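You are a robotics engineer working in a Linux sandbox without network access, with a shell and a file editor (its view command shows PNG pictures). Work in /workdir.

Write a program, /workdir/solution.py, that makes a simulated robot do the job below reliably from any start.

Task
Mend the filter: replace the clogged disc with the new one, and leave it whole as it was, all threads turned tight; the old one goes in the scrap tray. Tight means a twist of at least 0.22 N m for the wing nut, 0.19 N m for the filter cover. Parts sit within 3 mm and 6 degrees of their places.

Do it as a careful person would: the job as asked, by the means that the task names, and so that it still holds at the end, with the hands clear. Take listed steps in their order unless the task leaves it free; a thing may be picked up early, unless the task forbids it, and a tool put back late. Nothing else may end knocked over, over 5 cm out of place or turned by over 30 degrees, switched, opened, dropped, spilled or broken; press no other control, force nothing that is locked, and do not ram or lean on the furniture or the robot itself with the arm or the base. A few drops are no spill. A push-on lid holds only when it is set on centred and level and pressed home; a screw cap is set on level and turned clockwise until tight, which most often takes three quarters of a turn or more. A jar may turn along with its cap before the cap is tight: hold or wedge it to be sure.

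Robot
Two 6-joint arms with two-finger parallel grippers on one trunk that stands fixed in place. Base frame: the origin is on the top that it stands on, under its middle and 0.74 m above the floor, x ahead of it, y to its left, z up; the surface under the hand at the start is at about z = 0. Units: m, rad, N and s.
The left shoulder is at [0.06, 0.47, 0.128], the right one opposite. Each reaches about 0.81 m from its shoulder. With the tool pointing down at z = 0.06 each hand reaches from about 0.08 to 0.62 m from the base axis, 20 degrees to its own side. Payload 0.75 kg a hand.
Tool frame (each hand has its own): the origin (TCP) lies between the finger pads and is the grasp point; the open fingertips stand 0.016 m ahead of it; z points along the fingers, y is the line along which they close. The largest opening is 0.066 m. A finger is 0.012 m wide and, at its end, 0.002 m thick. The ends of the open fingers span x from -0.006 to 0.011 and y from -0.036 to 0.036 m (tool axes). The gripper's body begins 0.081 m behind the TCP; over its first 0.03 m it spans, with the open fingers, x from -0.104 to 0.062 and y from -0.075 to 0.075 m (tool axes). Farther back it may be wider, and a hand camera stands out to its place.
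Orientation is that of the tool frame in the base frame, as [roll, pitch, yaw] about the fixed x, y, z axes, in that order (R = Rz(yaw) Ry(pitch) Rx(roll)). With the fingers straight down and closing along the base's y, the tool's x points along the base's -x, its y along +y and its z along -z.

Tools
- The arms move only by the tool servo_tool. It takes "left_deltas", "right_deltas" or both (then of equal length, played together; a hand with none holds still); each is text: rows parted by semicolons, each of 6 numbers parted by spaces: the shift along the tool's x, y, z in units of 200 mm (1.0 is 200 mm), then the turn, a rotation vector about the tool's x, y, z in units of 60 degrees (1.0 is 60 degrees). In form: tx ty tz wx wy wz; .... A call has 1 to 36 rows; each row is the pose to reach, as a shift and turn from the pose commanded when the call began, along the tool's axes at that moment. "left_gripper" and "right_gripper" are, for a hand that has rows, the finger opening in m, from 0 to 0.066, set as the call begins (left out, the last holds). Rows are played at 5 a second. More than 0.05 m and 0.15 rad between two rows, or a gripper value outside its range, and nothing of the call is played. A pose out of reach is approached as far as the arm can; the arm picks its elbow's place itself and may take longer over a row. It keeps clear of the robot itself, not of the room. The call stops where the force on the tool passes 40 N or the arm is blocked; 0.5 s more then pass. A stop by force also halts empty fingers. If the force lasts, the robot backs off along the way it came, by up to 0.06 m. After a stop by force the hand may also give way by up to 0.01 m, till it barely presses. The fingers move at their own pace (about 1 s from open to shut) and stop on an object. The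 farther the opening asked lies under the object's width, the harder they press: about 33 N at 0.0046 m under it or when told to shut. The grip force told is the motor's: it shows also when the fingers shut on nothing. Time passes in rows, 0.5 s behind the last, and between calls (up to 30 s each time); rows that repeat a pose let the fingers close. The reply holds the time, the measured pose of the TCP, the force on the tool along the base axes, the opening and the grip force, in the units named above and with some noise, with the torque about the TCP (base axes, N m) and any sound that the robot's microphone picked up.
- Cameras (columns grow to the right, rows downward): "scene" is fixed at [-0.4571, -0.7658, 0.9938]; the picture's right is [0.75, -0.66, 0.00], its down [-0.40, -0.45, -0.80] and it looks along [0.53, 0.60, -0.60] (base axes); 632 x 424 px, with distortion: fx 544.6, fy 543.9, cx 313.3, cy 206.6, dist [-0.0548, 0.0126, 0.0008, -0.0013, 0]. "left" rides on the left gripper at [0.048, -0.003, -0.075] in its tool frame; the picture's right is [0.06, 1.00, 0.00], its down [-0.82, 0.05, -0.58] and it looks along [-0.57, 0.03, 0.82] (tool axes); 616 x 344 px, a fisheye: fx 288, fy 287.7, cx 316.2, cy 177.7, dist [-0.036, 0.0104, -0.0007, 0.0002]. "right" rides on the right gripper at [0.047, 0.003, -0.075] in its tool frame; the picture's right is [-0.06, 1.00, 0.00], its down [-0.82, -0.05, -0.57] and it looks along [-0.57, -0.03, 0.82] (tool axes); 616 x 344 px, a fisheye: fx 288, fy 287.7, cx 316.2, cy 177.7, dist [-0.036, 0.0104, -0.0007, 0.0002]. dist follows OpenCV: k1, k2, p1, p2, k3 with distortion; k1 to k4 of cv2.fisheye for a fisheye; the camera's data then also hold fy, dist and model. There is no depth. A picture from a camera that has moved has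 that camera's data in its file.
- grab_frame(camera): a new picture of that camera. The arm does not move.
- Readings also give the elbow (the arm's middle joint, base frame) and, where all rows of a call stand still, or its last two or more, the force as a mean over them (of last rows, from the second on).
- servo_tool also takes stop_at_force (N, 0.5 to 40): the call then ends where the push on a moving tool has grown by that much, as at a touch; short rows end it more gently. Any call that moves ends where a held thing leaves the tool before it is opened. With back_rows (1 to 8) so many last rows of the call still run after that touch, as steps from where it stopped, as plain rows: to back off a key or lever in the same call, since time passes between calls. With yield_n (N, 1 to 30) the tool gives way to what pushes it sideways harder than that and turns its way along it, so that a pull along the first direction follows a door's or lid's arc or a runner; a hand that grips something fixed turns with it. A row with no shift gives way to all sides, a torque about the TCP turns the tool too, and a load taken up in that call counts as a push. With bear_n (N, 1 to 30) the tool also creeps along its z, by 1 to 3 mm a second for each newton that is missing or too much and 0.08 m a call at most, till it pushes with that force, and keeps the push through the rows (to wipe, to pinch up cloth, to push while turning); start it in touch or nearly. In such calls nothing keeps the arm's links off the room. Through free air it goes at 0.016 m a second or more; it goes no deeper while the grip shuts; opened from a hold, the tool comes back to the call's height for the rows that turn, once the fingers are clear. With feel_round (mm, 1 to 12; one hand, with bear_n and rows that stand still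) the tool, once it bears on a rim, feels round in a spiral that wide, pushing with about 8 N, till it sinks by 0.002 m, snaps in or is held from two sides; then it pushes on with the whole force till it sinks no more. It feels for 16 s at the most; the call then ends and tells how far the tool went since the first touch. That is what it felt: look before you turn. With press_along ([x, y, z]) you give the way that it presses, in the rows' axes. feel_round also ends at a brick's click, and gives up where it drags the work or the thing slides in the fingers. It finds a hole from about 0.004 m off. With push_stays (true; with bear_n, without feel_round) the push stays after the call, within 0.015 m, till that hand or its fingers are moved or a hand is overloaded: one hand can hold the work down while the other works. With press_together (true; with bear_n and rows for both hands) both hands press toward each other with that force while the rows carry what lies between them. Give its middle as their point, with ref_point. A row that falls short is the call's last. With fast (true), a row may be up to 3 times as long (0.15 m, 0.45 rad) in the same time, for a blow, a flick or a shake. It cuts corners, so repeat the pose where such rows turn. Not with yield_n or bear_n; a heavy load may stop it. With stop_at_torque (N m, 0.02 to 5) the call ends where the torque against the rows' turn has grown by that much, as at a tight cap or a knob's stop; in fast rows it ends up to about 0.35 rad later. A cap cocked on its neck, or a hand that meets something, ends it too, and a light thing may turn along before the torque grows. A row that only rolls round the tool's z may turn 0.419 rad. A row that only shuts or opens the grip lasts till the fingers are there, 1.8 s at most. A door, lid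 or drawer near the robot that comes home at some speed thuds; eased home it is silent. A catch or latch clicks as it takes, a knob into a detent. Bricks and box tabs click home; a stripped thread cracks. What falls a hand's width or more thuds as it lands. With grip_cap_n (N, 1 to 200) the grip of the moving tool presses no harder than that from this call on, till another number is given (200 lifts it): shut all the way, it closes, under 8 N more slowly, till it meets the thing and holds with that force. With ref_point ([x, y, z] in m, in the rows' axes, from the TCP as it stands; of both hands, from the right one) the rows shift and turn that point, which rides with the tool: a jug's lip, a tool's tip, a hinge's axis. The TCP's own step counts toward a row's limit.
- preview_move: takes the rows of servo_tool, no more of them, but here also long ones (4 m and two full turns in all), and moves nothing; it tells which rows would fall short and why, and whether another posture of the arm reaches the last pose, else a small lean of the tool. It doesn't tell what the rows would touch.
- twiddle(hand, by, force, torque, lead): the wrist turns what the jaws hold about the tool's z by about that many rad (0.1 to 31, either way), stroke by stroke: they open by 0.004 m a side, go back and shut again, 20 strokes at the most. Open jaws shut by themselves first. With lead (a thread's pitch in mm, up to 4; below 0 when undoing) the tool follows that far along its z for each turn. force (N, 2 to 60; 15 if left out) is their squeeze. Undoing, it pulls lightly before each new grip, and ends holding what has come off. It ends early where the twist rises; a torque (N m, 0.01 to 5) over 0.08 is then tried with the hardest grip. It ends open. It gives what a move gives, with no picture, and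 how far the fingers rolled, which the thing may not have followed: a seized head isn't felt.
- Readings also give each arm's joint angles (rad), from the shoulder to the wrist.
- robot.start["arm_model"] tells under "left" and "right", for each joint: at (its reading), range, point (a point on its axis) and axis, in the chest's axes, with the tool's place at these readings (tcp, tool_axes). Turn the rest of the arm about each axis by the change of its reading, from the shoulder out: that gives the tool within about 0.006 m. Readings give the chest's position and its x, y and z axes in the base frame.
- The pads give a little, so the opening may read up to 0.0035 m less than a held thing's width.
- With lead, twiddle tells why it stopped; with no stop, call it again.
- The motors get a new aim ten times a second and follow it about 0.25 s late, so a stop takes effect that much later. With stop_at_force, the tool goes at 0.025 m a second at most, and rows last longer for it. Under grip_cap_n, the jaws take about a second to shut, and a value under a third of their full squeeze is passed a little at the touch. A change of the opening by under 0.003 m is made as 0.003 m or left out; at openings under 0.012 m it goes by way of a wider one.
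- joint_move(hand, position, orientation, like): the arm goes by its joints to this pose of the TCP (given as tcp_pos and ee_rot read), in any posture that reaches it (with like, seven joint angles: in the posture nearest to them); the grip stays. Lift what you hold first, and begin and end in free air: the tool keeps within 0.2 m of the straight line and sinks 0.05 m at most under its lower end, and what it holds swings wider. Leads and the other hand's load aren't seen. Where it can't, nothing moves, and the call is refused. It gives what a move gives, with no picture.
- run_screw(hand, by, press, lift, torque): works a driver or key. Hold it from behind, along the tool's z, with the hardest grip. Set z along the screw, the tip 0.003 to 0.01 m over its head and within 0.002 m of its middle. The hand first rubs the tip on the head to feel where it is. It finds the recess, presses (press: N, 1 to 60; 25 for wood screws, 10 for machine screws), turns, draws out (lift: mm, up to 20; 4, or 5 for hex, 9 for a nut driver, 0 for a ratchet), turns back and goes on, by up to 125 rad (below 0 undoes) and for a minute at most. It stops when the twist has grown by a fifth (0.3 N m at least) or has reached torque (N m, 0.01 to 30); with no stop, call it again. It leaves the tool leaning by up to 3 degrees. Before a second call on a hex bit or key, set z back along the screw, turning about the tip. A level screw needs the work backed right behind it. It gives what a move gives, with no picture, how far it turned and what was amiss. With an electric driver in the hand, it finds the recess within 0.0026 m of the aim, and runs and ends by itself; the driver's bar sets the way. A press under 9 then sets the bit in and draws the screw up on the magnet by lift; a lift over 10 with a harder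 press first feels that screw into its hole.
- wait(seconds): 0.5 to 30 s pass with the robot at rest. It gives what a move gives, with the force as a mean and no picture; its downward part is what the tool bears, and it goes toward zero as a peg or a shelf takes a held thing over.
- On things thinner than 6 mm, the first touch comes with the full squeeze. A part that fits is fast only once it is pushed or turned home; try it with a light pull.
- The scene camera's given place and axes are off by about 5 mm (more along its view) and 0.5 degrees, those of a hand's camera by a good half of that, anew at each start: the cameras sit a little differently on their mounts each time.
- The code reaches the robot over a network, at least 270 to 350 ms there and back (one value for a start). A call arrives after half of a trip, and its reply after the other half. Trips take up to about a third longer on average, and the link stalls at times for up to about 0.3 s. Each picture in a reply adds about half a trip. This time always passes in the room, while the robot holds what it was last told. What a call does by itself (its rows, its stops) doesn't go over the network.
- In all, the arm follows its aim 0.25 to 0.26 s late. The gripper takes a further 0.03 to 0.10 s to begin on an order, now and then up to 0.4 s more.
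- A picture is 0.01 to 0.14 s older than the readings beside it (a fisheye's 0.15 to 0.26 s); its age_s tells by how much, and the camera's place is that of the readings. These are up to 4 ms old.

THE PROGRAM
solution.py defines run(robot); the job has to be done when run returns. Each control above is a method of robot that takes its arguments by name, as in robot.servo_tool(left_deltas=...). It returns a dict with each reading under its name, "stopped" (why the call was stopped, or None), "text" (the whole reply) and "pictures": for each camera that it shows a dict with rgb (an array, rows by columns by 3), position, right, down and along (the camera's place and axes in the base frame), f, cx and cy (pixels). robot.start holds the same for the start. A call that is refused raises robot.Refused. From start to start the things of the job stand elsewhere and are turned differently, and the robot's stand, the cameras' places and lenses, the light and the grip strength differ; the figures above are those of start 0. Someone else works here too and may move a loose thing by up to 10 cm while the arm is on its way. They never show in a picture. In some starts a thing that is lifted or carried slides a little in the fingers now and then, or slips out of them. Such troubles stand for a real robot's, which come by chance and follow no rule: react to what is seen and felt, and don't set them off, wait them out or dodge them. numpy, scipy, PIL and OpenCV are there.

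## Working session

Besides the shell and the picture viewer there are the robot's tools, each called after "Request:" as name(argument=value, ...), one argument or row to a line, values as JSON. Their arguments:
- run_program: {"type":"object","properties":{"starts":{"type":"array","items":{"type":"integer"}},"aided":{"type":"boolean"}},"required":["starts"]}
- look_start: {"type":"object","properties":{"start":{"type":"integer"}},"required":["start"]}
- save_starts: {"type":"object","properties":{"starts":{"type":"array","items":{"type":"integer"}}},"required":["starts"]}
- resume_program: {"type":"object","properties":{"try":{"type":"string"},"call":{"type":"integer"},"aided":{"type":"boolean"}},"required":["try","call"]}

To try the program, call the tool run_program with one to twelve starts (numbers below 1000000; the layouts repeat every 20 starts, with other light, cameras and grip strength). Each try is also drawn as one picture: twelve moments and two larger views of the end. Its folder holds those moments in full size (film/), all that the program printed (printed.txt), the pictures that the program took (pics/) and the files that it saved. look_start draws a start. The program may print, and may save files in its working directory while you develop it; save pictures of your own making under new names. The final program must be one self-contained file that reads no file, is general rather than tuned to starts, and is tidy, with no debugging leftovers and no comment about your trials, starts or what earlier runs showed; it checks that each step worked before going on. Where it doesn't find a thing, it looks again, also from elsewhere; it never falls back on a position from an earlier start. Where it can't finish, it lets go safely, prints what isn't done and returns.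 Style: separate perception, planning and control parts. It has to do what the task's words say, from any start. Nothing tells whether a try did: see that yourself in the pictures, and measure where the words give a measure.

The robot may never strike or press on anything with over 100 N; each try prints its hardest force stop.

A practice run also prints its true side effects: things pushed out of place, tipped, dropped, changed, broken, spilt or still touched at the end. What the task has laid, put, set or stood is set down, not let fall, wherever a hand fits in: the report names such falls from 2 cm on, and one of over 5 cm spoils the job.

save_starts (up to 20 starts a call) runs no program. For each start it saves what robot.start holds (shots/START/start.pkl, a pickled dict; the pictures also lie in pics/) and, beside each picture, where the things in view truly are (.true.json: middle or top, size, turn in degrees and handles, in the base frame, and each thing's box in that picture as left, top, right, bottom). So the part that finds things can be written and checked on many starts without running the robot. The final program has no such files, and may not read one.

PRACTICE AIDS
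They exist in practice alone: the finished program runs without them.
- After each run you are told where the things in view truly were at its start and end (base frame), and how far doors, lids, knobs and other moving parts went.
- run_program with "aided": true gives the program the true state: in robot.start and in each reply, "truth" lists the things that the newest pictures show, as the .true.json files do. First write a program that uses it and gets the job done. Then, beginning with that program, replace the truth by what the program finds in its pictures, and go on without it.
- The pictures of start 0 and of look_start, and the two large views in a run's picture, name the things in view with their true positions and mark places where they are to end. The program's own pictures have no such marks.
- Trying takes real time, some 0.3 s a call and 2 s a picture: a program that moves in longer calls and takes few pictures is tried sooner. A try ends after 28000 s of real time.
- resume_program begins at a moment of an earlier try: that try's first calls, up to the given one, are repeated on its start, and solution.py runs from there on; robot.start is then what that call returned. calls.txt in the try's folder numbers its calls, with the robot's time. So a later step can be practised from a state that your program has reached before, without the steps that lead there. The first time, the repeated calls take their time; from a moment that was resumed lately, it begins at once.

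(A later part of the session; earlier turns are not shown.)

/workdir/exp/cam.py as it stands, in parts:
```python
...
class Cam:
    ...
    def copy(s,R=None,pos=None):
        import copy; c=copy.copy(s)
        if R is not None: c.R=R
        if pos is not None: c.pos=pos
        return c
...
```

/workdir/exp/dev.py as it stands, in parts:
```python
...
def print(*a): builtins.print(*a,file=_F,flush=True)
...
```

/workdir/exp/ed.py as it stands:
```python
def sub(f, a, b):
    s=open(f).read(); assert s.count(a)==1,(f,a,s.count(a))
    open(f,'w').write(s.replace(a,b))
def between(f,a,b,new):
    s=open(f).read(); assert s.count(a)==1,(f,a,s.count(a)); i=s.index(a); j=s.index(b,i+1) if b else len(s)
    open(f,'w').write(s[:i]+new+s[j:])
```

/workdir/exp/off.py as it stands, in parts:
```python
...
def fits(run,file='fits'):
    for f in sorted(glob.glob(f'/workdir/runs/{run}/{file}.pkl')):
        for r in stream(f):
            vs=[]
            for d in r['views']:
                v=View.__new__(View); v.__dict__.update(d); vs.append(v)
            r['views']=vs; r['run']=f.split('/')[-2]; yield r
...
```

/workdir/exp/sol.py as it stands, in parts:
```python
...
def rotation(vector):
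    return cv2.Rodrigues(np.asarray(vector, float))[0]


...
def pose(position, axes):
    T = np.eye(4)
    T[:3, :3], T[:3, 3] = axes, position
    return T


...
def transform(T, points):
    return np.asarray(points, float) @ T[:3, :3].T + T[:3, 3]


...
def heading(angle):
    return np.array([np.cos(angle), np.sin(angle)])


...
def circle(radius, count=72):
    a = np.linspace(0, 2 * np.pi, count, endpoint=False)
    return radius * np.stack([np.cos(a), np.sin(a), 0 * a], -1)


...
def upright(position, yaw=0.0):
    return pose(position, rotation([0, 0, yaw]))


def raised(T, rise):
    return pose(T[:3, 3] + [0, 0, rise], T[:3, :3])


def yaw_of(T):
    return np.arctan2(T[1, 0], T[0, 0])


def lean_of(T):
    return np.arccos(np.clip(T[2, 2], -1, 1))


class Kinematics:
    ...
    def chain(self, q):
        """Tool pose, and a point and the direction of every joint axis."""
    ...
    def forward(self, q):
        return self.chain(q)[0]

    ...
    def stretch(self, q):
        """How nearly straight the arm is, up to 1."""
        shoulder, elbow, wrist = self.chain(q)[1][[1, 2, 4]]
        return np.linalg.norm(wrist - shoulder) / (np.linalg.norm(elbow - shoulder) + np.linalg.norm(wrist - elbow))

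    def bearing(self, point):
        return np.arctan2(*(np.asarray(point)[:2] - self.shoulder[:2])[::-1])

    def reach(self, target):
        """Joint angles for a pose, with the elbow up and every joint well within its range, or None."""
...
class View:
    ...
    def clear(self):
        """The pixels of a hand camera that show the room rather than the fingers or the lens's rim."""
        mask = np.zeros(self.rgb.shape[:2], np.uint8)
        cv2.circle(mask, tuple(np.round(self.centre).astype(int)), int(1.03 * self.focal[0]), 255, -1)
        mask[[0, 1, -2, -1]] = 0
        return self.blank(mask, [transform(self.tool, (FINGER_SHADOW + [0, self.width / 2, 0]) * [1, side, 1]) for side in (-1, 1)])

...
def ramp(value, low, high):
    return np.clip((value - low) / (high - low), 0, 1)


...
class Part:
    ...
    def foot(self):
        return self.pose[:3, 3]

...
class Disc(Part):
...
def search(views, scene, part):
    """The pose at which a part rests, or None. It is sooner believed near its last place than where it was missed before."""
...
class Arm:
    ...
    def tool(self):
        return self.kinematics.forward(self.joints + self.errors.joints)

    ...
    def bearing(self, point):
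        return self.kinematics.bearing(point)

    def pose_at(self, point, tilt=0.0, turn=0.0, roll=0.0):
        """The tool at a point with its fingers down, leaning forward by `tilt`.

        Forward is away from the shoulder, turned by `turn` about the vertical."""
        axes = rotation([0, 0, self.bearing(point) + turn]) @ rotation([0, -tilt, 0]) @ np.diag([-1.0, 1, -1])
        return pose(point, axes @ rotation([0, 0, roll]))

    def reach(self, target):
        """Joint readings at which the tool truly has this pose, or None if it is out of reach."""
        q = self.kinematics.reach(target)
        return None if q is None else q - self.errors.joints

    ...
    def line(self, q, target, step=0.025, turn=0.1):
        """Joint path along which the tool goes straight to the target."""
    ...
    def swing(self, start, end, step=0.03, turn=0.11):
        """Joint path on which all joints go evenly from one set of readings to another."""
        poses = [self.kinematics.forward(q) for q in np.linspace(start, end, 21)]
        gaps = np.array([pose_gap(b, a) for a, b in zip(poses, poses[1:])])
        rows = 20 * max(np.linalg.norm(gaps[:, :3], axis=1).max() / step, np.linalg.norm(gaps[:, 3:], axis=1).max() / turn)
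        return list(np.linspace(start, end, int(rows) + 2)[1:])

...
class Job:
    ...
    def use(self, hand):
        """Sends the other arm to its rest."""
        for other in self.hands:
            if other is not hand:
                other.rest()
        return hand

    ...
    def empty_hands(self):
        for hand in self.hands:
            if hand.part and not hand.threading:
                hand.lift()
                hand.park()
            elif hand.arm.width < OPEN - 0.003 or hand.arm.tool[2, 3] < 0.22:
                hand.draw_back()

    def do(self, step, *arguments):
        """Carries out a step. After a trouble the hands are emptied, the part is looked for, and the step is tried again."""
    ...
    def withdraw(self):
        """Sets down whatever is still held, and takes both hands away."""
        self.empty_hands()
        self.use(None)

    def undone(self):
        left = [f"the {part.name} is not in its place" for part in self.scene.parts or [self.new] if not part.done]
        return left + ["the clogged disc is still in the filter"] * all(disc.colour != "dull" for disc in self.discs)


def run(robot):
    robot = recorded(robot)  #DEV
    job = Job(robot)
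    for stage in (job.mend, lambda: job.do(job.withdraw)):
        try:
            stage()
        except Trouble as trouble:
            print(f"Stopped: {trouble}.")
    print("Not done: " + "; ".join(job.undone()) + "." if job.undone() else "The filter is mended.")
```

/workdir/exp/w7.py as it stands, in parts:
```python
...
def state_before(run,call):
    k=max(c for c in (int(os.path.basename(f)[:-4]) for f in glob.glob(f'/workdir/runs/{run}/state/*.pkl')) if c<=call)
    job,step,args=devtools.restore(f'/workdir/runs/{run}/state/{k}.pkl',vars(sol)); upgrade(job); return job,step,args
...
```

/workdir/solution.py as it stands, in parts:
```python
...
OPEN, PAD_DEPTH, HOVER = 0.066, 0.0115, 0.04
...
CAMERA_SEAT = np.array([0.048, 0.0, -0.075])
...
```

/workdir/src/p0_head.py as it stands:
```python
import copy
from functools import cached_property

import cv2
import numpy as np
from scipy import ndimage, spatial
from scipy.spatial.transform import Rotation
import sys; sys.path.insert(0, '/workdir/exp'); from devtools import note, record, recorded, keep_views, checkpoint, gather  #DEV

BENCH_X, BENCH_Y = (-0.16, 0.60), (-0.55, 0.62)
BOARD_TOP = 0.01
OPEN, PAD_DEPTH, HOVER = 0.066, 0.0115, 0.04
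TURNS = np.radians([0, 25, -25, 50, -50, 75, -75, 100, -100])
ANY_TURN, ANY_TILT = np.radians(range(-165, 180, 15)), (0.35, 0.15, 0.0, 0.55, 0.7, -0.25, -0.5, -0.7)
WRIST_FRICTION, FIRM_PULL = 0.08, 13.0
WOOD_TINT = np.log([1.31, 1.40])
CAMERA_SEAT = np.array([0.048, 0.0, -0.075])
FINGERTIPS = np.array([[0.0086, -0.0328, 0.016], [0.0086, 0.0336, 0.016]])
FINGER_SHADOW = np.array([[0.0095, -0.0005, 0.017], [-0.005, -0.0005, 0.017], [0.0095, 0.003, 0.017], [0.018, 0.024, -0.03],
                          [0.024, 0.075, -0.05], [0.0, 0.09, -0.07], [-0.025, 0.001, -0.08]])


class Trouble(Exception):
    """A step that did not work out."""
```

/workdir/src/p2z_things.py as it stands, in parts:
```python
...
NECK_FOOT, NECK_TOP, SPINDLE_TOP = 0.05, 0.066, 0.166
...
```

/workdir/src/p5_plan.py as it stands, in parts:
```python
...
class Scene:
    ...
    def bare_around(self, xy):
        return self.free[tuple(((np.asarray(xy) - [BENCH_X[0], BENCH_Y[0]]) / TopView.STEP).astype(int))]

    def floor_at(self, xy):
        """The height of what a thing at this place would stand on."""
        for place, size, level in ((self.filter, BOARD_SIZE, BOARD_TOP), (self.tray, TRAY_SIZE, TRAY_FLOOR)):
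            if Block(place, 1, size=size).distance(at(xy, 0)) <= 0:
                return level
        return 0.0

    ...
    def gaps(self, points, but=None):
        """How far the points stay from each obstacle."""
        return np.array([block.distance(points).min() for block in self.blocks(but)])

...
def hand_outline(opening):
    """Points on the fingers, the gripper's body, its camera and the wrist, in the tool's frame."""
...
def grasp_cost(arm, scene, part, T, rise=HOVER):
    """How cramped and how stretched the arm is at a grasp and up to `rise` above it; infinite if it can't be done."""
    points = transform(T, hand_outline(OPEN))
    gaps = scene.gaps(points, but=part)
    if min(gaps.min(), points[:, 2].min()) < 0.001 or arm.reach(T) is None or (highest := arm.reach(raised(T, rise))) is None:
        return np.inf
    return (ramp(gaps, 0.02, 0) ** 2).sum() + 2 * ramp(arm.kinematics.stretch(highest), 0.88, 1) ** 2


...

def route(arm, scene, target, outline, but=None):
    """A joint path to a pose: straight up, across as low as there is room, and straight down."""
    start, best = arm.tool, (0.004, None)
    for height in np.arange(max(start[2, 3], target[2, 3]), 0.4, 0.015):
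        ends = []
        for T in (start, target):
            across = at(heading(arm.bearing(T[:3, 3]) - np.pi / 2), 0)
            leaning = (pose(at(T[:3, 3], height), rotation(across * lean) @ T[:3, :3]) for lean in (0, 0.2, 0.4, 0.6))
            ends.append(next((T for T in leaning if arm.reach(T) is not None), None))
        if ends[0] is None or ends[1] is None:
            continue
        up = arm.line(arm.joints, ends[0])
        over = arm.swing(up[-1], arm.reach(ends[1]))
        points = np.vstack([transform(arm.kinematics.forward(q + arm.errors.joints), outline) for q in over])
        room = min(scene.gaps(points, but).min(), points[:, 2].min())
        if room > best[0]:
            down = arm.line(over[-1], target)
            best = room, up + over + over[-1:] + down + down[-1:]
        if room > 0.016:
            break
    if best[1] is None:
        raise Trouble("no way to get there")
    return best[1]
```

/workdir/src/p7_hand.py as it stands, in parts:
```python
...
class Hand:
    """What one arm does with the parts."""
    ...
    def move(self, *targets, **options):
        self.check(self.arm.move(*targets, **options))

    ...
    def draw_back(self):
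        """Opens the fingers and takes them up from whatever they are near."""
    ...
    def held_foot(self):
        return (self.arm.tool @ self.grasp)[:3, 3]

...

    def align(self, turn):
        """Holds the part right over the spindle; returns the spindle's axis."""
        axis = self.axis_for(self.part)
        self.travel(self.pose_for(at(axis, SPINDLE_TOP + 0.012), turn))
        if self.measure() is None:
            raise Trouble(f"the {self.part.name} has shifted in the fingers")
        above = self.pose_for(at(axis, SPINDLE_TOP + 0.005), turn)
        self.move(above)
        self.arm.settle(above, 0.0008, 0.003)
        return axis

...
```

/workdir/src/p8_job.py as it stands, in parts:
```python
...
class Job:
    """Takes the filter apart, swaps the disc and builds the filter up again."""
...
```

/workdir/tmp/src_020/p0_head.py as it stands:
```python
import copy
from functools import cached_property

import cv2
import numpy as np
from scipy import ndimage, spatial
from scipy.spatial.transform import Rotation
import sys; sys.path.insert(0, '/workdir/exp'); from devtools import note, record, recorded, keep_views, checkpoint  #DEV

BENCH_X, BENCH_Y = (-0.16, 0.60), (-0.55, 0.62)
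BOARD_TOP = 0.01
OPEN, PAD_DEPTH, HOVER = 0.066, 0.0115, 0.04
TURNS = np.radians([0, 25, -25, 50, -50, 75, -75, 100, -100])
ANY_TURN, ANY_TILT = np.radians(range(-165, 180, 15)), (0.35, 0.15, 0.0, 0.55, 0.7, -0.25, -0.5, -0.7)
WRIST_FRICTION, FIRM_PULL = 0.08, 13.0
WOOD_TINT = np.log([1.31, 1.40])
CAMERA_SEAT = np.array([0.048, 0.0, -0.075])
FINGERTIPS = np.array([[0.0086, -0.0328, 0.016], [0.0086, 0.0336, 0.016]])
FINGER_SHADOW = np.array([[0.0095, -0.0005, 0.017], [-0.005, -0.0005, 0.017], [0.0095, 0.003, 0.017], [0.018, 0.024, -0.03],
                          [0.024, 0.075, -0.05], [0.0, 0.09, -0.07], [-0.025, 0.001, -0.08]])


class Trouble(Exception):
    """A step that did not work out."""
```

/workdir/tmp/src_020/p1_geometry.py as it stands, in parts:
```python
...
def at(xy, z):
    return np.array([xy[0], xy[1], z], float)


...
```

View /workdir/runs/023_start58/film/11_289s.png

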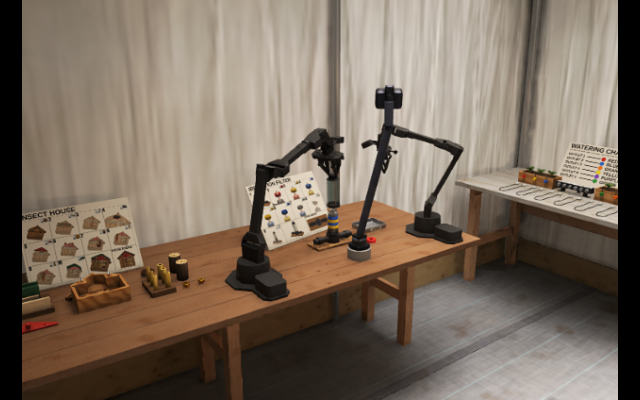

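```bash
cd /workdir/exp; ls -t | head -60; ls ../runs | grep -E '^0(17|20|23)' | tr '\n' ' '; grep -n "met something" -B22 -A12 ../runs/023_start56/trace.txt | cut -c1-220
```

```text
x1.py
sol.py
w10.py
w7.py
w9.py
__pycache__
off.py
w8.py
w5.py
devtools.py
edit
w6.py
sol_old.py
w4.py
w3.py
w2.py
w1.py
v9.py
ed.py
v8.py
res.py
v7.py
v6.py
v5.py
v4.py
v3.py
v2.py
v1.py
t.py
t2.py
t_cal.py
dev2.py
lag2.py
tips.py
lag.py
dev.py
fitm.py
ba.py
cam.py
mont.py
kin.py
e1.py
017_start14 017_start16 017_start17 017_start18 017_start19 017_start21 017_start24 017_start27 017_start33 017_start35 020_start23 020_start36 020_start37 020_start40 020_start41 020_start42 020_start44 020_start45 020_start46 020_start48 023_start49 023_start50 023_start51 023_start52 023_start53 023_start54 023_start55 023_start56 023_start58 023_start59 261-  #227 servo l n=3  t=492.4 p=[248.5 224.5  62.3] F=[-0.6, -0.7, -7.4] Mz=0.03 w=0.0657 q6=0.035
262-  #229 pic left
263-fit blue disc [255. 225.   0.] [0.1 0.4 0.1] 21 0.99 
264-STEP identify 3 call 229 real 771 MB 294
265-  #230 servo l n=17  t=498.8 p=[183.3  52.  174.1] F=[0.5, -1.4, 4.7] Mz=-0.04 w=0.0657 q6=0.033
266-  #232 pic left
267-top {'yellow': 0.7967687249183655, 'blue': 0, 'dull': 0.10827786475419998}
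268-fit yellow disc [192.3  52.1 108. ] [-0.2 -0.9  0.2] 0 0.97 
269-STEP take_off yellow disc call 232 real 777 MB 294
270-plan yellow disc 0.19 left [20.1  0.   0. ]
271-  #233 servo l n=5  t=504.8 p=[184.9  51.8 172.4] F=[0.3, -0.6, 4.8] Mz=-0.01 w=0.0657 q6=0.042
272-  #235 pic left
273-fit yellow disc [192.1  51.3 108. ] [0.  0.1 0.2] 0 0.97 
274-  #236 servo l n=5  t=508.7 p=[185.3  51.4 133.1] F=[1.0, -2.1, 5.3] Mz=-0.01 w=0.0657 q6=0.028
275-  #237 servo l n=1 {'left_gripper': 0.0} t=510.6 p=[185.4  51.2 132.3] F=[-1.1, 1.3, 4.9] Mz=-0.01 w=0.0436 q6=0.028
276-seized yellow disc 0.0436 [ 0.4 -0.3 -0.8  0.1 -0.2 -0.3]
277-  #238 servo l n=6  t=512.7 p=[184.5  51.3 202.8] F=[0.9, 1.5, -6.5] Mz=0.01 w=0.0436 q6=0.035
278-  #239 servo l n=19  t=517.6 p=[145.4 298.8  52.6] F=[0.0, 2.1, 6.3] Mz=-0.03 w=0.0436 q6=0.031
279-  #241 pic left
280-held yellow disc [-0.1  0.2 -1.8  0.  -1.3 -0. ] [100.  100.  100.   53.5]
281-  #242 servo l n=5  t=521.2 p=[144.8 299.5  31.6] F=[0.3, 0.0, 6.4] Mz=0.01 w=0.0436 q6=0.042 left hand out of reach, approached as far as the arm can: row 3 (row 3: the arm would meet the robot's body; short by 0.00
282-lower [150.  300.   -1.5] [ 0.1  0.6 12.1]
283:TROUBLE the yellow disc met something on its way down
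284-  #243 servo l n=3  t=522.6 p=[142.5 298.4  62.4] F=[-0.8, -4.0, -8.0] Mz=-0.01 w=0.0436 q6=0.026
285-  #244 servo l n=11  t=525.9 p=[214.6 296.1  59.4] F=[-0.1, -0.5, 5.6] Mz=0.06 w=0.0436 q6=0.827
286-  #246 pic left
287-held yellow disc [ 0.8  0.  -1.2 -0.  -0.7  0.1] [100.  100.   99.2  66.4]
288-  #247 servo l n=6  t=530.0 p=[214.5 300.2  21.4] F=[-1.7, -1.1, 6.2] Mz=0.0 w=0.0436 q6=0.911
289-lower [225.  300.   -1.5] [-3.8  3.   3.8]
290-  #248 servo l n=1  t=531.1 p=[212.  302.1  21.7] F=[6.1, -4.8, -4.4] Mz=-0.07 w=0.0436 q6=0.911
291-  #249 servo l n=1 {'left_gripper': 0.066} t=532.4 p=[211.2 302.8  21.5] F=[5.7, -5.8, -3.7] Mz=-0.02 w=0.0656 q6=0.895
292-  #250 servo l n=3  t=533.9 p=[206.8 305.6  57.7] F=[-0.4, -0.4, -8.2] Mz=-0.07 w=0.0656 q6=0.794
293-  #252 pic left
294-fit yellow disc [225. 300.   0.] [-5.3  5.2  0.6] 52 0.99 
295-  #253 servo l n=28  t=542.5 p=[246.5 346.4 266.4] F=[-5.8, 1.8, -7.5] Mz=0.04 w=0.0656 q6=-1.407
```

```bash
cd /workdir; grep -h "out of reach, app" runs/0{17,18,19,20,21,22,23}_*/trace.txt | cut -c1-330 | head -20; grep -n "^242\|^ *242" runs/023_start56/calls.txt | cut -c1-600; cd exp; cat w9.py | head -60; echo ----; cat w8.py | head -50
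```

```text
  #177 servo l n=2  t=425.8 p=[457.5 436.   35.9] F=[1.2, 2.4, 0.5] Mz=-0.1 w=0.066 q6=2.419 left hand out of reach, approached as far as the arm can: row 1 (row 1: the arm can't take that pose from this posture; short by 0.025 m and 0.07 rad)
  #242 servo l n=5  t=521.2 p=[144.8 299.5  31.6] F=[0.3, 0.0, 6.4] Mz=0.01 w=0.0436 q6=0.042 left hand out of reach, approached as far as the arm can: row 3 (row 3: the arm would meet the robot's body; short by 0.004 m and 0.0 rad)
242:242 521.2 s servo_tool
from w7 import *
ims=[]
R=[r for r in fits('020_start48','views') if r['tag']=='search'][0]
B=np.array([0.06,0.47,0])
for v in (R['views'][0],R['views'][2]):
    ims.append(zoom(v,B+[0.03,0,0.05],0.15,400,[B+circle(0.12),B+circle(0.105)+[0,0,0.02],B+circle(0.06)+[0,0,0.08],B+circle(0.06)+[0,0,0.14]],gamma=0.6))
F=[r for r in fits('022_start46') if r['kind']=='fit' and lean_of(r['guess'])>1]+[r for r in fits('021_*') if r['kind']=='fit' and lean_of(r['guess'])>1]
print([round(r['quality'],2) for r in F])
for r in F[:6]: ims.append(show(r,size=0.1,n=400,shape=LYING_COVER,z=0.08))
tile(ims,4)
for run in ('022_start40','022_start45'):
    r=[r for r in fits(run,'views') if r['tag']=='search'][0]; job,_,_=state_before(run,r['call']+1); sc=job.scene; c=job.cover; arm=job.left.arm
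    for tilt in (0,-0.25,-0.5,-0.7):
        T=grasp_pose(arm,c,tilt,square_turn(arm,c)); g=sc.gaps(transform(T,hand_outline(OPEN)),but=c); print(run,tilt,c.hold_point,g.min(),g.argmin(),arm.reach(T),arm.reach(raised(T,0.04)) is not None)
----
from w7 import *
rng=np.random.default_rng(0)
from collections import Counter
C=Counter()
job,_,_=state_before('020_start48',540); arm=job.left.arm
print(arm.kinematics.limits.T)
for tau in (1.57,1.3,1.0,-0.87,-1.07,-1.3,-1.57):
  for z in (0.1,0.142):
    print(tau,z,[int(np.degrees(t).round()) for t in ANY_TURN if arm.reach(arm.pose_at([0.3,0.435,z],tau,t)) is not None and arm.reach(arm.pose_at([0.3,0.435,z+0.04],tau,t)) is not None])
for run in ('020_start48','020_start46','020_start37','020_start44','020_start41'):
    job,_,_=state_before(run,150); sc=job.scene; c=job.cover; home=c.foot.copy(); sc.unmapped=[]
    for k in range(60):
        a=rng.uniform(0,2*np.pi); mid=home[:2]+0.095*heading(a)+rng.normal(0,0.03)*heading(a+np.pi/2)
        c.pose=upright(at(mid,0.029),a-np.pi/2+rng.normal(0,0.2))@pose([0,-0.074,0],rotation([-np.pi/2,0,0]))
        if sc.gaps(transform(c.pose,[[0,0,z] for z in (0.02,0.07,0.13)]),but=c).min()<0.012: continue
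        C['n']+=1; ok={}
        for hold in (0.142,0.1,0.06):
            c.hold=hold; t=square_turn(arm,c)
            ok[hold,1]=any(np.isfinite(best_turn(arm,sc,c,tilt,turns=[t])[0]) for tilt in (0,-0.25,-0.5,-0.7))
            ok[hold,2]=any(np.isfinite(best_turn(arm,sc,c,tilt,turns=[wrap(t+np.pi)])[0]) for tilt in (0,0.35,0.55,0.7))
            C[hold,'single']+=ok[hold,1]; C[hold,'both']+=ok[hold,1] or ok[hold,2]
        C['any single']+=any(v for k,v in ok.items() if k[1]==1); C['any']+=any(ok.values())
print(C)
```

```bash
cd /workdir/exp; cp -r ../src ../tmp/src_023; ./edit <<'EOF'
from ed import *
between('p5_plan.py','def route(arm','    if best[1] is None:','''def overhead(arm, T, height):
    """The pose at some height above another, leaning farther forward where the arm needs that; or None."""
    across = at(heading(arm.bearing(T[:3, 3]) - np.pi / 2), 0)
    poses = (pose(at(T[:3, 3], height), rotation(across * lean) @ T[:3, :3]) for lean in (0, 0.2, 0.4, 0.6))
    return next((T for T in poses if arm.reach(T) is not None), None)


def crossing(arm, start, end, detour):
    """A joint path between two sets of readings whose middle is shifted by `detour` along the base's x, or None."""
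    if not detour:
        return arm.swing(start, end)
    middle = arm.reach(upright([detour, 0, 0]) @ arm.kinematics.forward((start + end) / 2 + arm.errors.joints))
    return None if middle is None else arm.swing(start, middle) + arm.swing(middle, end)


def route(arm, scene, target, outline, but=None):
    """A joint path to a pose: straight up, across as directly and as low as there is room, and straight down."""
    start, best = arm.tool, (0.004, None)
    for detour, height in product((0, -0.05, 0.05, -0.1, 0.1, -0.15), np.arange(max(start[2, 3], target[2, 3]), 0.4, 0.015)):
        first, last = overhead(arm, start, height), overhead(arm, target, height)
        if first is None or last is None:
            continue
        up = arm.line(arm.joints, first)
        over = crossing(arm, up[-1], arm.reach(last), detour)
        if over is None:
            continue
        points = np.vstack([transform(arm.kinematics.forward(q + arm.errors.joints), outline) for q in over])
        room = min(scene.gaps(points, but).min(), points[:, 2].min())
        if room > best[0] + 0.002 * bool(detour):
            down = arm.line(over[-1], target)
            best = room, up + over + over[-1:] + down + down[-1:]
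        if room > 0.016:
            break
''')
sub('p0_head.py','from functools import cached_property\n','from functools import cached_property\nfrom itertools import product\n')
EOF
grep -n "def route" -A24 ../src/p5_plan.py; cat ed.py; cat > x2.py <<'EOF'
from w7 import *
job,step,args=state_before('023_start56',232); arm=job.left.arm
for p,t in (([0.15,0.3,0.012],0.35),([0.165,0.3,0.012],0.35),([0.18,0.3,0.012],0.35),([0.15,0.27,0.012],0.35),([0.15,0.3,0.012],0.0),([0.225,0.3,0.012],0.35),([0.15,0.3,0.045],0.35),([0.33,0.44,0.142],0.4)):
    T=arm.pose_at(p,t,0); T[:3,3]-=PAD_DEPTH*T[:3,2]; q=arm.reach(T); P=arm.kinematics.chain(q)[1]
    print(p,t,q,arm.kinematics.stretch(q).round(2),'wrist',P[4]-arm.kinematics.shoulder,'elbow',P[2]-arm.kinematics.shoulder, job.scene.gaps(transform(T,hand_outline(0.044)))[:6]*1000)
print(arm.kinematics.limits.T, arm.kinematics.shoulder)
EOF
python3 x2.py
```

```text
218:def route(arm, scene, target, outline, but=None):
219-    """A joint path to a pose: straight up, across as directly and as low as there is room, and straight down."""
220-    start, best = arm.tool, (0.004, None)
221-    for detour, height in product((0, -0.05, 0.05, -0.1, 0.1, -0.15), np.arange(max(start[2, 3], target[2, 3]), 0.4, 0.015)):
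222-        first, last = overhead(arm, start, height), overhead(arm, target, height)
223-        if first is None or last is None:
224-            continue
225-        up = arm.line(arm.joints, first)
226-        over = crossing(arm, up[-1], arm.reach(last), detour)
227-        if over is None:
228-            continue
229-        points = np.vstack([transform(arm.kinematics.forward(q + arm.errors.joints), outline) for q in over])
230-        room = min(scene.gaps(points, but).min(), points[:, 2].min())
231-        if room > best[0] + 0.002 * bool(detour):
232-            down = arm.line(over[-1], target)
233-            best = room, up + over + over[-1:] + down + down[-1:]
234-        if room > 0.016:
235-            break
236-    if best[1] is None:
237-        raise Trouble("no way to get there")
238-    return best[1]
239-
240-
def sub(f, a, b):
    s=open(f).read(); assert s.count(a)==1,(f,a,s.count(a))
    open(f,'w').write(s.replace(a,b))
def between(f,a,b,new):
    s=open(f).read(); assert s.count(a)==1,(f,a,s.count(a)); i=s.index(a); j=s.index(b,i+1) if b else len(s)
    open(f,'w').write(s[:i]+new+s[j:])
[0.15, 0.3, 0.012] 0.35 [ 1.08 -0.53  2.87  0.06  0.42  0.03] 0.23 wrist [ 0.05 -0.1   0.08] elbow [-0.05  0.09  0.29] [211.71 205.75  49.42  16.58 583.85 621.48]
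[0.165, 0.3, 0.012] 0.35 [ 1.01 -0.49  2.85  0.06  0.41  0.03] 0.24 wrist [ 0.07 -0.1   0.08] elbow [-0.05  0.08  0.29] [222.3  214.32  49.56  23.94 585.53 623.19]
[0.18, 0.3, 0.012] 0.35 [ 0.95 -0.45  2.82  0.06  0.39  0.03] 0.25 wrist [ 0.08 -0.11  0.08] elbow [-0.05  0.06  0.3 ] [231.33 224.55  49.56  27.49 588.1  625.82]
[0.15, 0.27, 0.012] 0.35 [ 1.14 -0.4   2.79  0.06  0.38  0.03] 0.27 wrist [ 0.06 -0.13  0.08] elbow [-0.03  0.06  0.3 ] [185.08 177.44  49.87  34.96 555.24 592.21]
[0.15, 0.3, 0.012] 0.0 [ 1.08 -0.28  2.63  0.06  0.77  0.03] 0.35 wrist [ 0.09 -0.17  0.09] elbow [-0.01  0.02  0.3 ] [192.   184.93  60.61  52.35 547.69 590.33]
[0.225, 0.3, 0.012] 0.35 [ 0.79 -0.33  2.74  0.06  0.36  0.03] 0.3 wrist [ 0.11 -0.11  0.08] elbow [-0.03  0.03  0.3 ] [252.72 246.45  54.72  49.6  600.14 638.11]
[0.15, 0.3, 0.045] 0.35 [ 1.08 -0.66  2.8   0.06  0.63  0.03] 0.27 wrist [ 0.05 -0.1   0.11] elbow [-0.07  0.12  0.27] [219.53 205.75  67.56  18.84 591.49 621.48]
[0.33, 0.44, 0.142] 0.4 [ 0.1  -0.54  2.39  0.06  0.87  0.03] 0.46 wrist [ 0.18 -0.02  0.21] elbow [-0.1   0.01  0.29] [418.16 393.19 183.39 105.9  770.37 795.34]
[[-3.05 -1.82  0.03 -3.05 -1.83 -3.05]
 [ 3.05  1.22  3.11  3.05  2.2   3.05]] [0.06 0.47 0.13]
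```

```bash
cd /workdir/exp; ./edit <<'EOF'
from ed import *
sub('p5_plan.py','''    """How cramped and how stretched the arm is at a grasp and up to `rise` above it; infinite if it can't be done."""
    points = transform(T, hand_outline(OPEN))
    gaps = scene.gaps(points, but=part)
    if min(gaps.min(), points[:, 2].min()) < 0.001 or arm.reach(T) is None or (highest := arm.reach(raised(T, rise))) is None:
        return np.inf
    return (ramp(gaps, 0.02, 0) ** 2).sum() + 2 * ramp(arm.kinematics.stretch(highest), 0.88, 1) ** 2
''','''    """How cramped, folded or stretched the arm is at a grasp and up to `rise` above it; infinite if it can't be done."""
    points = transform(T, hand_outline(OPEN))
    gaps = scene.gaps(points, but=part)
    if min(gaps.min(), points[:, 2].min()) < 0.001:
        return np.inf
    joints = [arm.reach(T), arm.reach(raised(T, rise))]
    if any(q is None for q in joints):
        return np.inf
    low, high = (arm.kinematics.stretch(q) for q in joints)
    return (ramp(gaps, 0.02, 0) ** 2).sum() + ramp(low, 0.3, 0.22) ** 2 + 2 * ramp(high, 0.88, 1) ** 2
''')
EOF
cat > dry.py <<'EOF'
"""kinematic dry run with random troubles"""
import sys,os
os.environ['OMP_NUM_THREADS']='1'; os.environ['OPENBLAS_NUM_THREADS']='1'
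from w7 import *
import builtins,types
from collections import Counter
W=types.SimpleNamespace()
OK={'stopped':None}
class FV:
    def __init__(s,arm): s.tool=arm.tool; s.position=transform(arm.tool,CAMERA_SEAT)
    def without(s,*a): return s
def key(p): return ('disc',p.layer) if hasattr(p,'layer') else p.name
def true_blocks(but):
    sc=copy.copy(W.job.scene); sc.shunned=[]; sc.unmapped=[]; sc.tray=W.tray; ps=[]
    for p in W.job.scene.parts:
        if p is not but and W.held is not p and key(p) in W.pose: c=copy.copy(p); c.pose=W.pose[key(p)]; ps.append(c)
    sc.parts=ps; return sc
class FA(Arm):
    joints=property(lambda s:s.q); width=property(lambda s:s.w); pull=0; twist=0
    def anchor(s): s.anchored=True
    def look(s): return FV(s)
    def relax(s): return OK
    def settle(s,*a,**k): pass
    def feel_for_hole(s): pass
    def grip(s,w):
        h=s.owner
        if w==0:
            c=s.tool[:3,3]+PAD_DEPTH*s.tool[:3,2]
            ps=[p for p in W.job.scene.parts if key(p) in W.pose and np.linalg.norm(transform(W.pose[key(p)],[0,0,p.hold])-c)<0.012]
            s.w=ps[0].width if ps else 0
            if ps: W.held=ps[0]; W.grasp=np.linalg.inv(s.tool)@ps[0].pose; W.by=s
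        else:
            if W.held and W.by is s:
                T=s.tool@W.grasp; W.pose[key(W.held)]=upright(at(T[:3,3],T[2,3] if T[2,3]>0.04 else W.job.scene.floor_at(T[:2,3])),yaw_of(T)); 
                if np.linalg.norm(T[:2,3]-W.job.scene.axis)>0.02 and T[2,3]>0.02: W.log.append('LETFALL')
                W.held=None
            s.w=w
        return OK
    def drive(s,path,learn=True,**o):
        h=s.owner; W.rows+=len(path); free=h.part and not h.threading
        slip=W.rng.integers(len(path)) if free and W.rng.random()<W.pslip else -1
        for i,q in enumerate(path):
            if np.any(q+s.errors.joints<s.kinematics.limits[:,0]) or np.any(q+s.errors.joints>s.kinematics.limits[:,1]): W.log.append('LIMIT')
            s.q=q
            if i==slip:
                p=W.held; f=(s.tool@W.grasp)[:3,3]; sc=true_blocks(p)
                if np.linalg.norm(f[:2]-sc.axis)<0.005 and f[2]<0.16: T=upright(at(sc.axis,p.entry))
                else:
                    for k in range(200):
                        xy=f[:2]+W.rng.normal(0,0.005+0.0004*k+0.1*f[2],2); T=upright(at(xy,sc.floor_at(xy)),W.rng.uniform(0,7))
                        if p.tall and f[2]>0.02 and W.lie:
                            a=W.rng.uniform(0,7); T=upright(at(xy+0.07*heading(a),0.029),a-np.pi/2)@pose([0,-0.074,0],rotation([-np.pi/2,0,0]))
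                            if sc.gaps(transform(T,[[0,0,z] for z in (0.02,0.07,0.13)])*[1,1,0.2]).min()>0.029: break
                        elif sc.gaps(T[:3,3]+[0,0,0.006]+circle(p.shape.radius,12)).min()>0.001 and sc.gaps(T[:3,3]+[0,0,0.011]).min()>0.001: break
                W.pose[key(p)]=T; W.held=None; s.w=0; W.log.append(f'slip {p.name} {T[:3,3].round(3)} {"lying" if lean_of(T)>1 else ""}')
                return {'stopped':'slip'}
        s.aim=s.q
        return OK
def free_place(p,radius,xy0):
    sc=true_blocks(p)
    for k in range(50):
        xy=xy0+W.rng.uniform(0.03,0.1)*heading(W.rng.uniform(0,7))
        if -0.1<xy[0]<0.5 and abs(xy[1])<0.54 and sc.floor_at(xy)==0 and sc.gaps(at(xy,0.005)).min()>radius+0.012 and W.job.scene.bare_around(xy)>0.0: return xy
def hover(h,part,tilt,turn):
    if key(part) in W.pose and W.pose[key(part)][2,3]<0.002 and W.rng.random()<W.pmove:
        xy=free_place(part,part.shape.radius,W.pose[key(part)][:2,3])
        if xy is not None: W.pose[key(part)]=upright(at(xy,0),W.rng.uniform(0,7)); W.log.append(f'moved {part.name} {xy.round(3)}')
    return _hover(h,part,tilt,turn)
_hover=Hand.hover; Hand.hover=hover
def f_rest(views,part,guess,slack=0):
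    T=W.pose.get(key(part),guess) if not hasattr(part,'fresh') else guess
    if key(part) not in W.pose: W.pose[key(part)]=guess.copy()
    near=np.linalg.norm(T[:3,3]-guess[:3,3])<0.013
    return types.SimpleNamespace(pose=T.copy(),quality=float(near))
sol.fit_resting=f_rest; sol.fit_held=lambda v,p,g:g
sol.search=lambda views,scene,part:W.pose[key(part)].copy()
sol.top_colour=lambda v,top:['yellow','dull','yellow','yellow','blue'][round((top[2]-NECK_TOP)/0.014)-1] if False else ('dull' if round((top[2]-NECK_TOP)/0.014)-1==W.clog else 'blue')
sol.over_tray=lambda v,T:np.linalg.norm(T[:2,3]-W.tray[:2,3])<0.02
sol.find_tray=lambda views:W.tray.copy()
_di=Disc.__init__
def di(s,c,l):
    _di(s,c,l)
    if c!='red': s.layer=l
Disc.__init__=di
def tighten(h): return h.part.foot[2]<h.part.seat+0.0005
Hand.tighten=tighten; _st=Hand.stroke
def stroke(h,*a,**k): _st(h,*a,**k); W.grasp=np.linalg.inv(h.arm.tool)@h.part.pose; return h.part.foot[2]<h.part.seat+0.0005
Hand.stroke=stroke
def comes_free(h): h.threading=h.part.foot[2]<h.part.entry-0.0004 or (W.starting and h.part.winged); return not h.threading
Hand.comes_free=comes_free; _sn=Hand.start_nut
def sn(h,t):
    W.starting=True
    try: _sn(h,t)
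    finally: W.starting=False
Hand.start_nut=sn
Job.get_bearings=lambda j:None
_route=sol.route
def route(arm,scene,target,outline,but=None):
    path=_route(arm,scene,target,outline,but); return path
sol.print=lambda *a:W.log.append(' '.join(map(str,a)))
RUNS={}
for f in sorted(glob.glob('/workdir/runs/0[12][0-9]_start*/state')):
    r=f.split('/')[-2]
    if r[:3] in('017','020','023') and len(os.listdir(f))>1: RUNS[int(r.split('start')[1])%20]=r
def once(layout,seed,pmove=0.0,pslip=0.0,lie=True):
    run=RUNS[layout]; k=sorted(int(f[:-4]) for f in os.listdir(f'/workdir/runs/{run}/state'))[1]
    job,_,_=state_before(run,k); W.job=job; W.rng=np.random.default_rng(seed*20+layout); W.log=[]; W.held=None; W.rows=0; W.starting=False
    W.pmove,W.pslip,W.lie=pmove,pslip,lie; W.clog=W.rng.choice([1,1,1,0,2]) if False else CLOG
    for h in job.hands:
        a=h.arm; a.__class__=FA; a.q=a.aim.copy(); a.w=OPEN; a.owner=h; a.link=types.SimpleNamespace(call=lambda *a,**k:OK)
    W.pose={key(p):p.pose.copy() for p in job.scene.parts}; W.tray=job.scene.tray.copy()
    if W.rng.random()<pmove:
        old=job.scene.tray; W.tray=upright([5,5,0]); sc=true_blocks(None); W.tray=old.copy()
        for k in range(50):
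            T=upright(at(W.rng.uniform(0.03,0.1)*heading(W.rng.uniform(0,7)),0))@old
            if sc.gaps(transform(T,[[x,y,0.005] for x in np.linspace(-.07,.07,8) for y in np.linspace(-.055,.055,7)])).min()>0.005: W.tray=T; W.log.append(f'moved tray {T[:2,3].round(3)}'); break
    for stage in (job.mend, job.withdraw):
        try: stage()
        except Trouble as t: W.log.append(f'STOPPED {t}')
    return not job.undone() and not any(l.startswith(('STOPPED','LIMIT','LETFALL')) for l in W.log)
CLOG=1
if __name__=='__main__':
    pmove,pslip=float(sys.argv[1]),float(sys.argv[2])
    for seed in eval(sys.argv[3]):
        for layout in (eval(sys.argv[4]) if len(sys.argv)>4 else sorted(RUNS)):
            t=time.time(); ok=once(layout,seed,pmove,pslip)
            print(layout,seed,'ok' if ok else 'FAIL',W.rows,round(time.time()-t),'s',len([l for l in W.log if l.startswith(('slip','moved'))]),'events', [l for l in W.log if l.startswith('Trouble') and 'slipped' not in l and 'should be' not in l][:3] if ok else W.log[-24:],flush=True)
EOF
python3 -c "
from dry import *
print(RUNS)"; grep -c "STEP identify" ../runs/023_start5*/trace.txt; timeout 500 python3 dry.py 0 0 '[0]' '[18,0]'
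```

```text
{14: '023_start54', 16: '023_start56', 17: '020_start37', 18: '023_start58', 19: '023_start59', 1: '020_start41', 4: '020_start44', 7: '017_start27', 13: '023_start53', 15: '023_start55', 3: '020_start23', 0: '020_start40', 2: '020_start42', 5: '020_start45', 6: '020_start46', 8: '020_start48', 9: '023_start49', 10: '023_start50', 11: '023_start51', 12: '023_start52'}
../runs/023_start50/trace.txt:5
../runs/023_start51/trace.txt:5
../runs/023_start52/trace.txt:5
../runs/023_start53/trace.txt:5
../runs/023_start54/trace.txt:5
../runs/023_start55/trace.txt:5
../runs/023_start56/trace.txt:5
../runs/023_start58/trace.txt:0
../runs/023_start59/trace.txt:5
18 0 ok 2080 26 s 0 events []
0 0 ok 2011 30 s 0 events []
```

```bash
cd /workdir/exp; sed -i 's/^CLOG=1/CLOG=0/' dry.py; (timeout 570 python3 dry.py 0 0 '[0]' 'range(0,20,2)' > ../tmp/d0.txt 2>&1 &  timeout 570 python3 dry.py 0 0 '[0]' 'range(1,20,2)' > ../tmp/d1.txt 2>&1; wait); cat ../tmp/d0.txt ../tmp/d1.txt | cut -c1-400
```

```text
0 0 ok 2130 44 s 0 events []
2 0 ok 2170 47 s 0 events []
4 0 ok 2203 48 s 0 events []
6 0 ok 2168 46 s 0 events []
8 0 ok 2192 43 s 0 events []
10 0 ok 2173 42 s 0 events []
12 0 ok 2166 40 s 0 events []
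14 0 ok 2160 44 s 0 events []
16 0 ok 2194 47 s 0 events []
18 0 ok 2216 36 s 0 events []
1 0 ok 2185 40 s 0 events []
3 0 ok 2163 46 s 0 events []
5 0 ok 2180 32 s 0 events []
7 0 ok 2220 49 s 0 events []
9 0 ok 2173 40 s 0 events []
11 0 ok 2179 41 s 0 events []
13 0 ok 2168 34 s 0 events []
15 0 ok 2175 36 s 0 events []
17 0 ok 2173 46 s 0 events []
19 0 ok 2174 41 s 0 events []
```

```bash
cd /workdir/exp; ./edit <<'EOF'
from ed import *
sub('p7_hand.py','''    def align(self, turn):''','''    def let_go(self):
        """Lowers the held part onto whatever is under it, and draws back."""
        if self.part and not self.threading:
            foot = self.held_foot()
            self.arm.move(raised(self.arm.tool, self.scene.floor_at(foot[:2]) - foot[2]), step=0.01, learn=False, stop_at_force=20)
        self.draw_back()

    def align(self, turn):''')
sub('p8_job.py','''        """Sets down whatever is still held, and takes both hands away."""
        self.empty_hands()
        self.use(None)
''','''        """Sets down whatever is still held, if need be right where it is, and takes both hands away."""
        try:
            self.do(self.empty_hands)
        except Trouble:
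            for hand in self.hands:
                hand.let_go()
        self.do(self.use, None)
''')
sub('p8_job.py','(job.mend, lambda: job.do(job.withdraw))','(job.mend, job.withdraw)')
EOF
cp sol.py ../tmp/sol_mc.py; nohup python3 dry.py 0.12 0.02 'range(1,4)' > ../tmp/d0.txt 2>&1 &
cat > x3.py <<'EOF'
import os; os.environ['OMP_NUM_THREADS']='1'
from w7 import *
cv2.setNumThreads(1)
allf=[]
_fr=sol.fit_resting
def fr(views,part,guess,slack=0.0005):
    f=_fr(views,part,guess,slack); allf.append(f); return f
sol.fit_resting=fr
for run in sorted(glob.glob('/workdir/runs/023_start*')):
    run=run.split('/')[-1]
    for r in fits(run,'views'):
        if r['tag'][0]!='parked': continue
        job,step,args=state_before(run,r['call']); assert step=='gather'; sc=job.scene; spot=r['tag'][1]
        for p in sc.parts:
            if p.name=='clogged disc' or np.linalg.norm(p.foot[:2]-spot[:2])>0.125: continue
            true=p.pose.copy(); p.pose=upright(spot); allf.clear(); t=time.time()
            T=sol.search(r['views'],sc,p); p.pose=true
            d=[np.linalg.norm(f.pose[:2,3]-true[:2,3]) for f in allf]
            good=[f.quality for f,x in zip(allf,d) if x<0.006]; bad=[(round(f.quality,2),(f.pose[:3,3]*1000).round().tolist()) for f,x in zip(allf,d) if x>=0.006 and f.quality>0.5]
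            e=None if T is None else round(1000*np.linalg.norm(T[:2,3]-true[:2,3]),1)
            print(run,len(r['views']),p.name,'dist',round(np.linalg.norm(true[:2,3]-spot[:2]),2),'err',e,'q',np.round(good,2),'bad',bad,'' if e is not None and e<6 else '<<<<<<',flush=True)
EOF
timeout 570 python3 x3.py
```

```text
023_start49 3 wing nut dist 0.07 err 1.3 q [0.89] bad [] 
023_start49 3 pressure ring dist 0.09 err 1.7 q [0.92] bad [] 
023_start49 3 blue disc dist 0.12 err 1.4 q [0.9] bad [] 
023_start49 3 blue disc dist 0.11 err 1.3 q [0.96] bad [] 
023_start49 3 wing nut dist 0.01 err 1.2 q [0.91] bad [] 
023_start49 3 pressure ring dist 0.09 err 1.6 q [0.84] bad [] 
023_start49 3 blue disc dist 0.07 err 1.5 q [0.93] bad [] 
023_start49 3 yellow disc dist 0.09 err 1.7 q [0.79] bad [] 
023_start49 3 yellow disc dist 0.08 err 1.8 q [0.96] bad [] Traceback (most recent call last):
  File "/workdir/exp/x3.py", line 13, in <module>
    job,step,args=state_before(run,r['call']); assert step=='gather'; sc=job.scene; spot=r['tag'][1]
                                                      ^^^^^^^^^^^^^^
AssertionError
```

```bash
cd /workdir/exp; ps aux | grep -E "dry.py|x3.py" | grep -v grep; cat ../tmp/d0.txt | cut -c1-600; ls ../runs/023_start49/state; grep -n "STEP gather" -A3 ../runs/023_start49/trace.txt | cut -c1-120; grep -n "def withdraw" -A10 ../src/p8_job.py; grep -n "def let_go" -A8 ../src/p7_hand.py
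```

```text
0 1 ok 2288 43 s 2 events []
1 1 ok 2814 49 s 8 events []
2 1 ok 2170 44 s 0 events []
3 1 ok 2301 33 s 2 events []
4 1 ok 2203 37 s 0 events []
5 1 FAIL 450 1 s 2 events ['slip filter cover [ 0.24 -0.    0.06] ', 'Trouble: the filter cover slipped out of the fingers.', 'slip filter cover [0.36 0.15 0.03] lying', 'Trouble: the filter cover slipped out of the fingers.', 'Trouble: no way to get there.', 'Trouble: no way to get there.', 'Trouble: no way to get there.', 'Trouble: no way to get there.', 'Trouble: no way to get there.', 'Trouble: no way to get there.', 'STOPPED too many troubles in one step', 'Trouble: no way to get there.', 'Trouble: no way to get there.', 'Trouble: no way to get there.', 'Trouble: no way to get there.', 'T
6 1 ok 2318 32 s 2 events []
7 1 ok 3275 45 s 5 events []
8 1 ok 2574 41 s 6 events []
0.pkl
207.pkl
285.pkl
302.pkl
305.pkl
322.pkl
325.pkl
340.pkl
343.pkl
362.pkl
365.pkl
380.pkl
383.pkl
401.pkl
429.pkl
451.pkl
473.pkl
495.pkl
515.pkl
535.pkl
553.pkl
642.pkl
705.pkl
71.pkl
489:STEP gather call 401 real 1249 MB 295
490-  #402 servo r n=22  t=860.8 p=[ 220.1 -330.9  295. ] F=[3.4, 4.8, 4.3] Mz=-0.04 w=0.0658 q6=-0.002
491-  #403 servo l n=19  t=865.6 p=[265.6 199.2 271. ] F=[6.9, -7.0, 5.0] Mz=0.0 w=0.0655 q6=-1.405
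492-  #405 pic left
256:    def withdraw(self):
257-        """Sets down whatever is still held, if need be right where it is, and takes both hands away."""
258-        try:
259-            self.do(self.empty_hands)
260-        except Trouble:
261-            for hand in self.hands:
262-                hand.let_go()
263-        self.do(self.use, None)
264-
265-    def undone(self):
266-        left = [f"the {part.name} is not in its place" for part in self.scene.parts or [self.new] if not part.done]
202:    def let_go(self):
203-        """Lowers the held part onto whatever is under it, and draws back."""
204-        if self.part and not self.threading:
205-            foot = self.held_foot()
206-            self.arm.move(raised(self.arm.tool, self.scene.floor_at(foot[:2]) - foot[2]), step=0.01, learn=False, stop_at_force=20)
207-        self.draw_back()
208-
209-    def align(self, turn):
210-        """Holds the part right over the spindle; returns the spindle's axis."""
```

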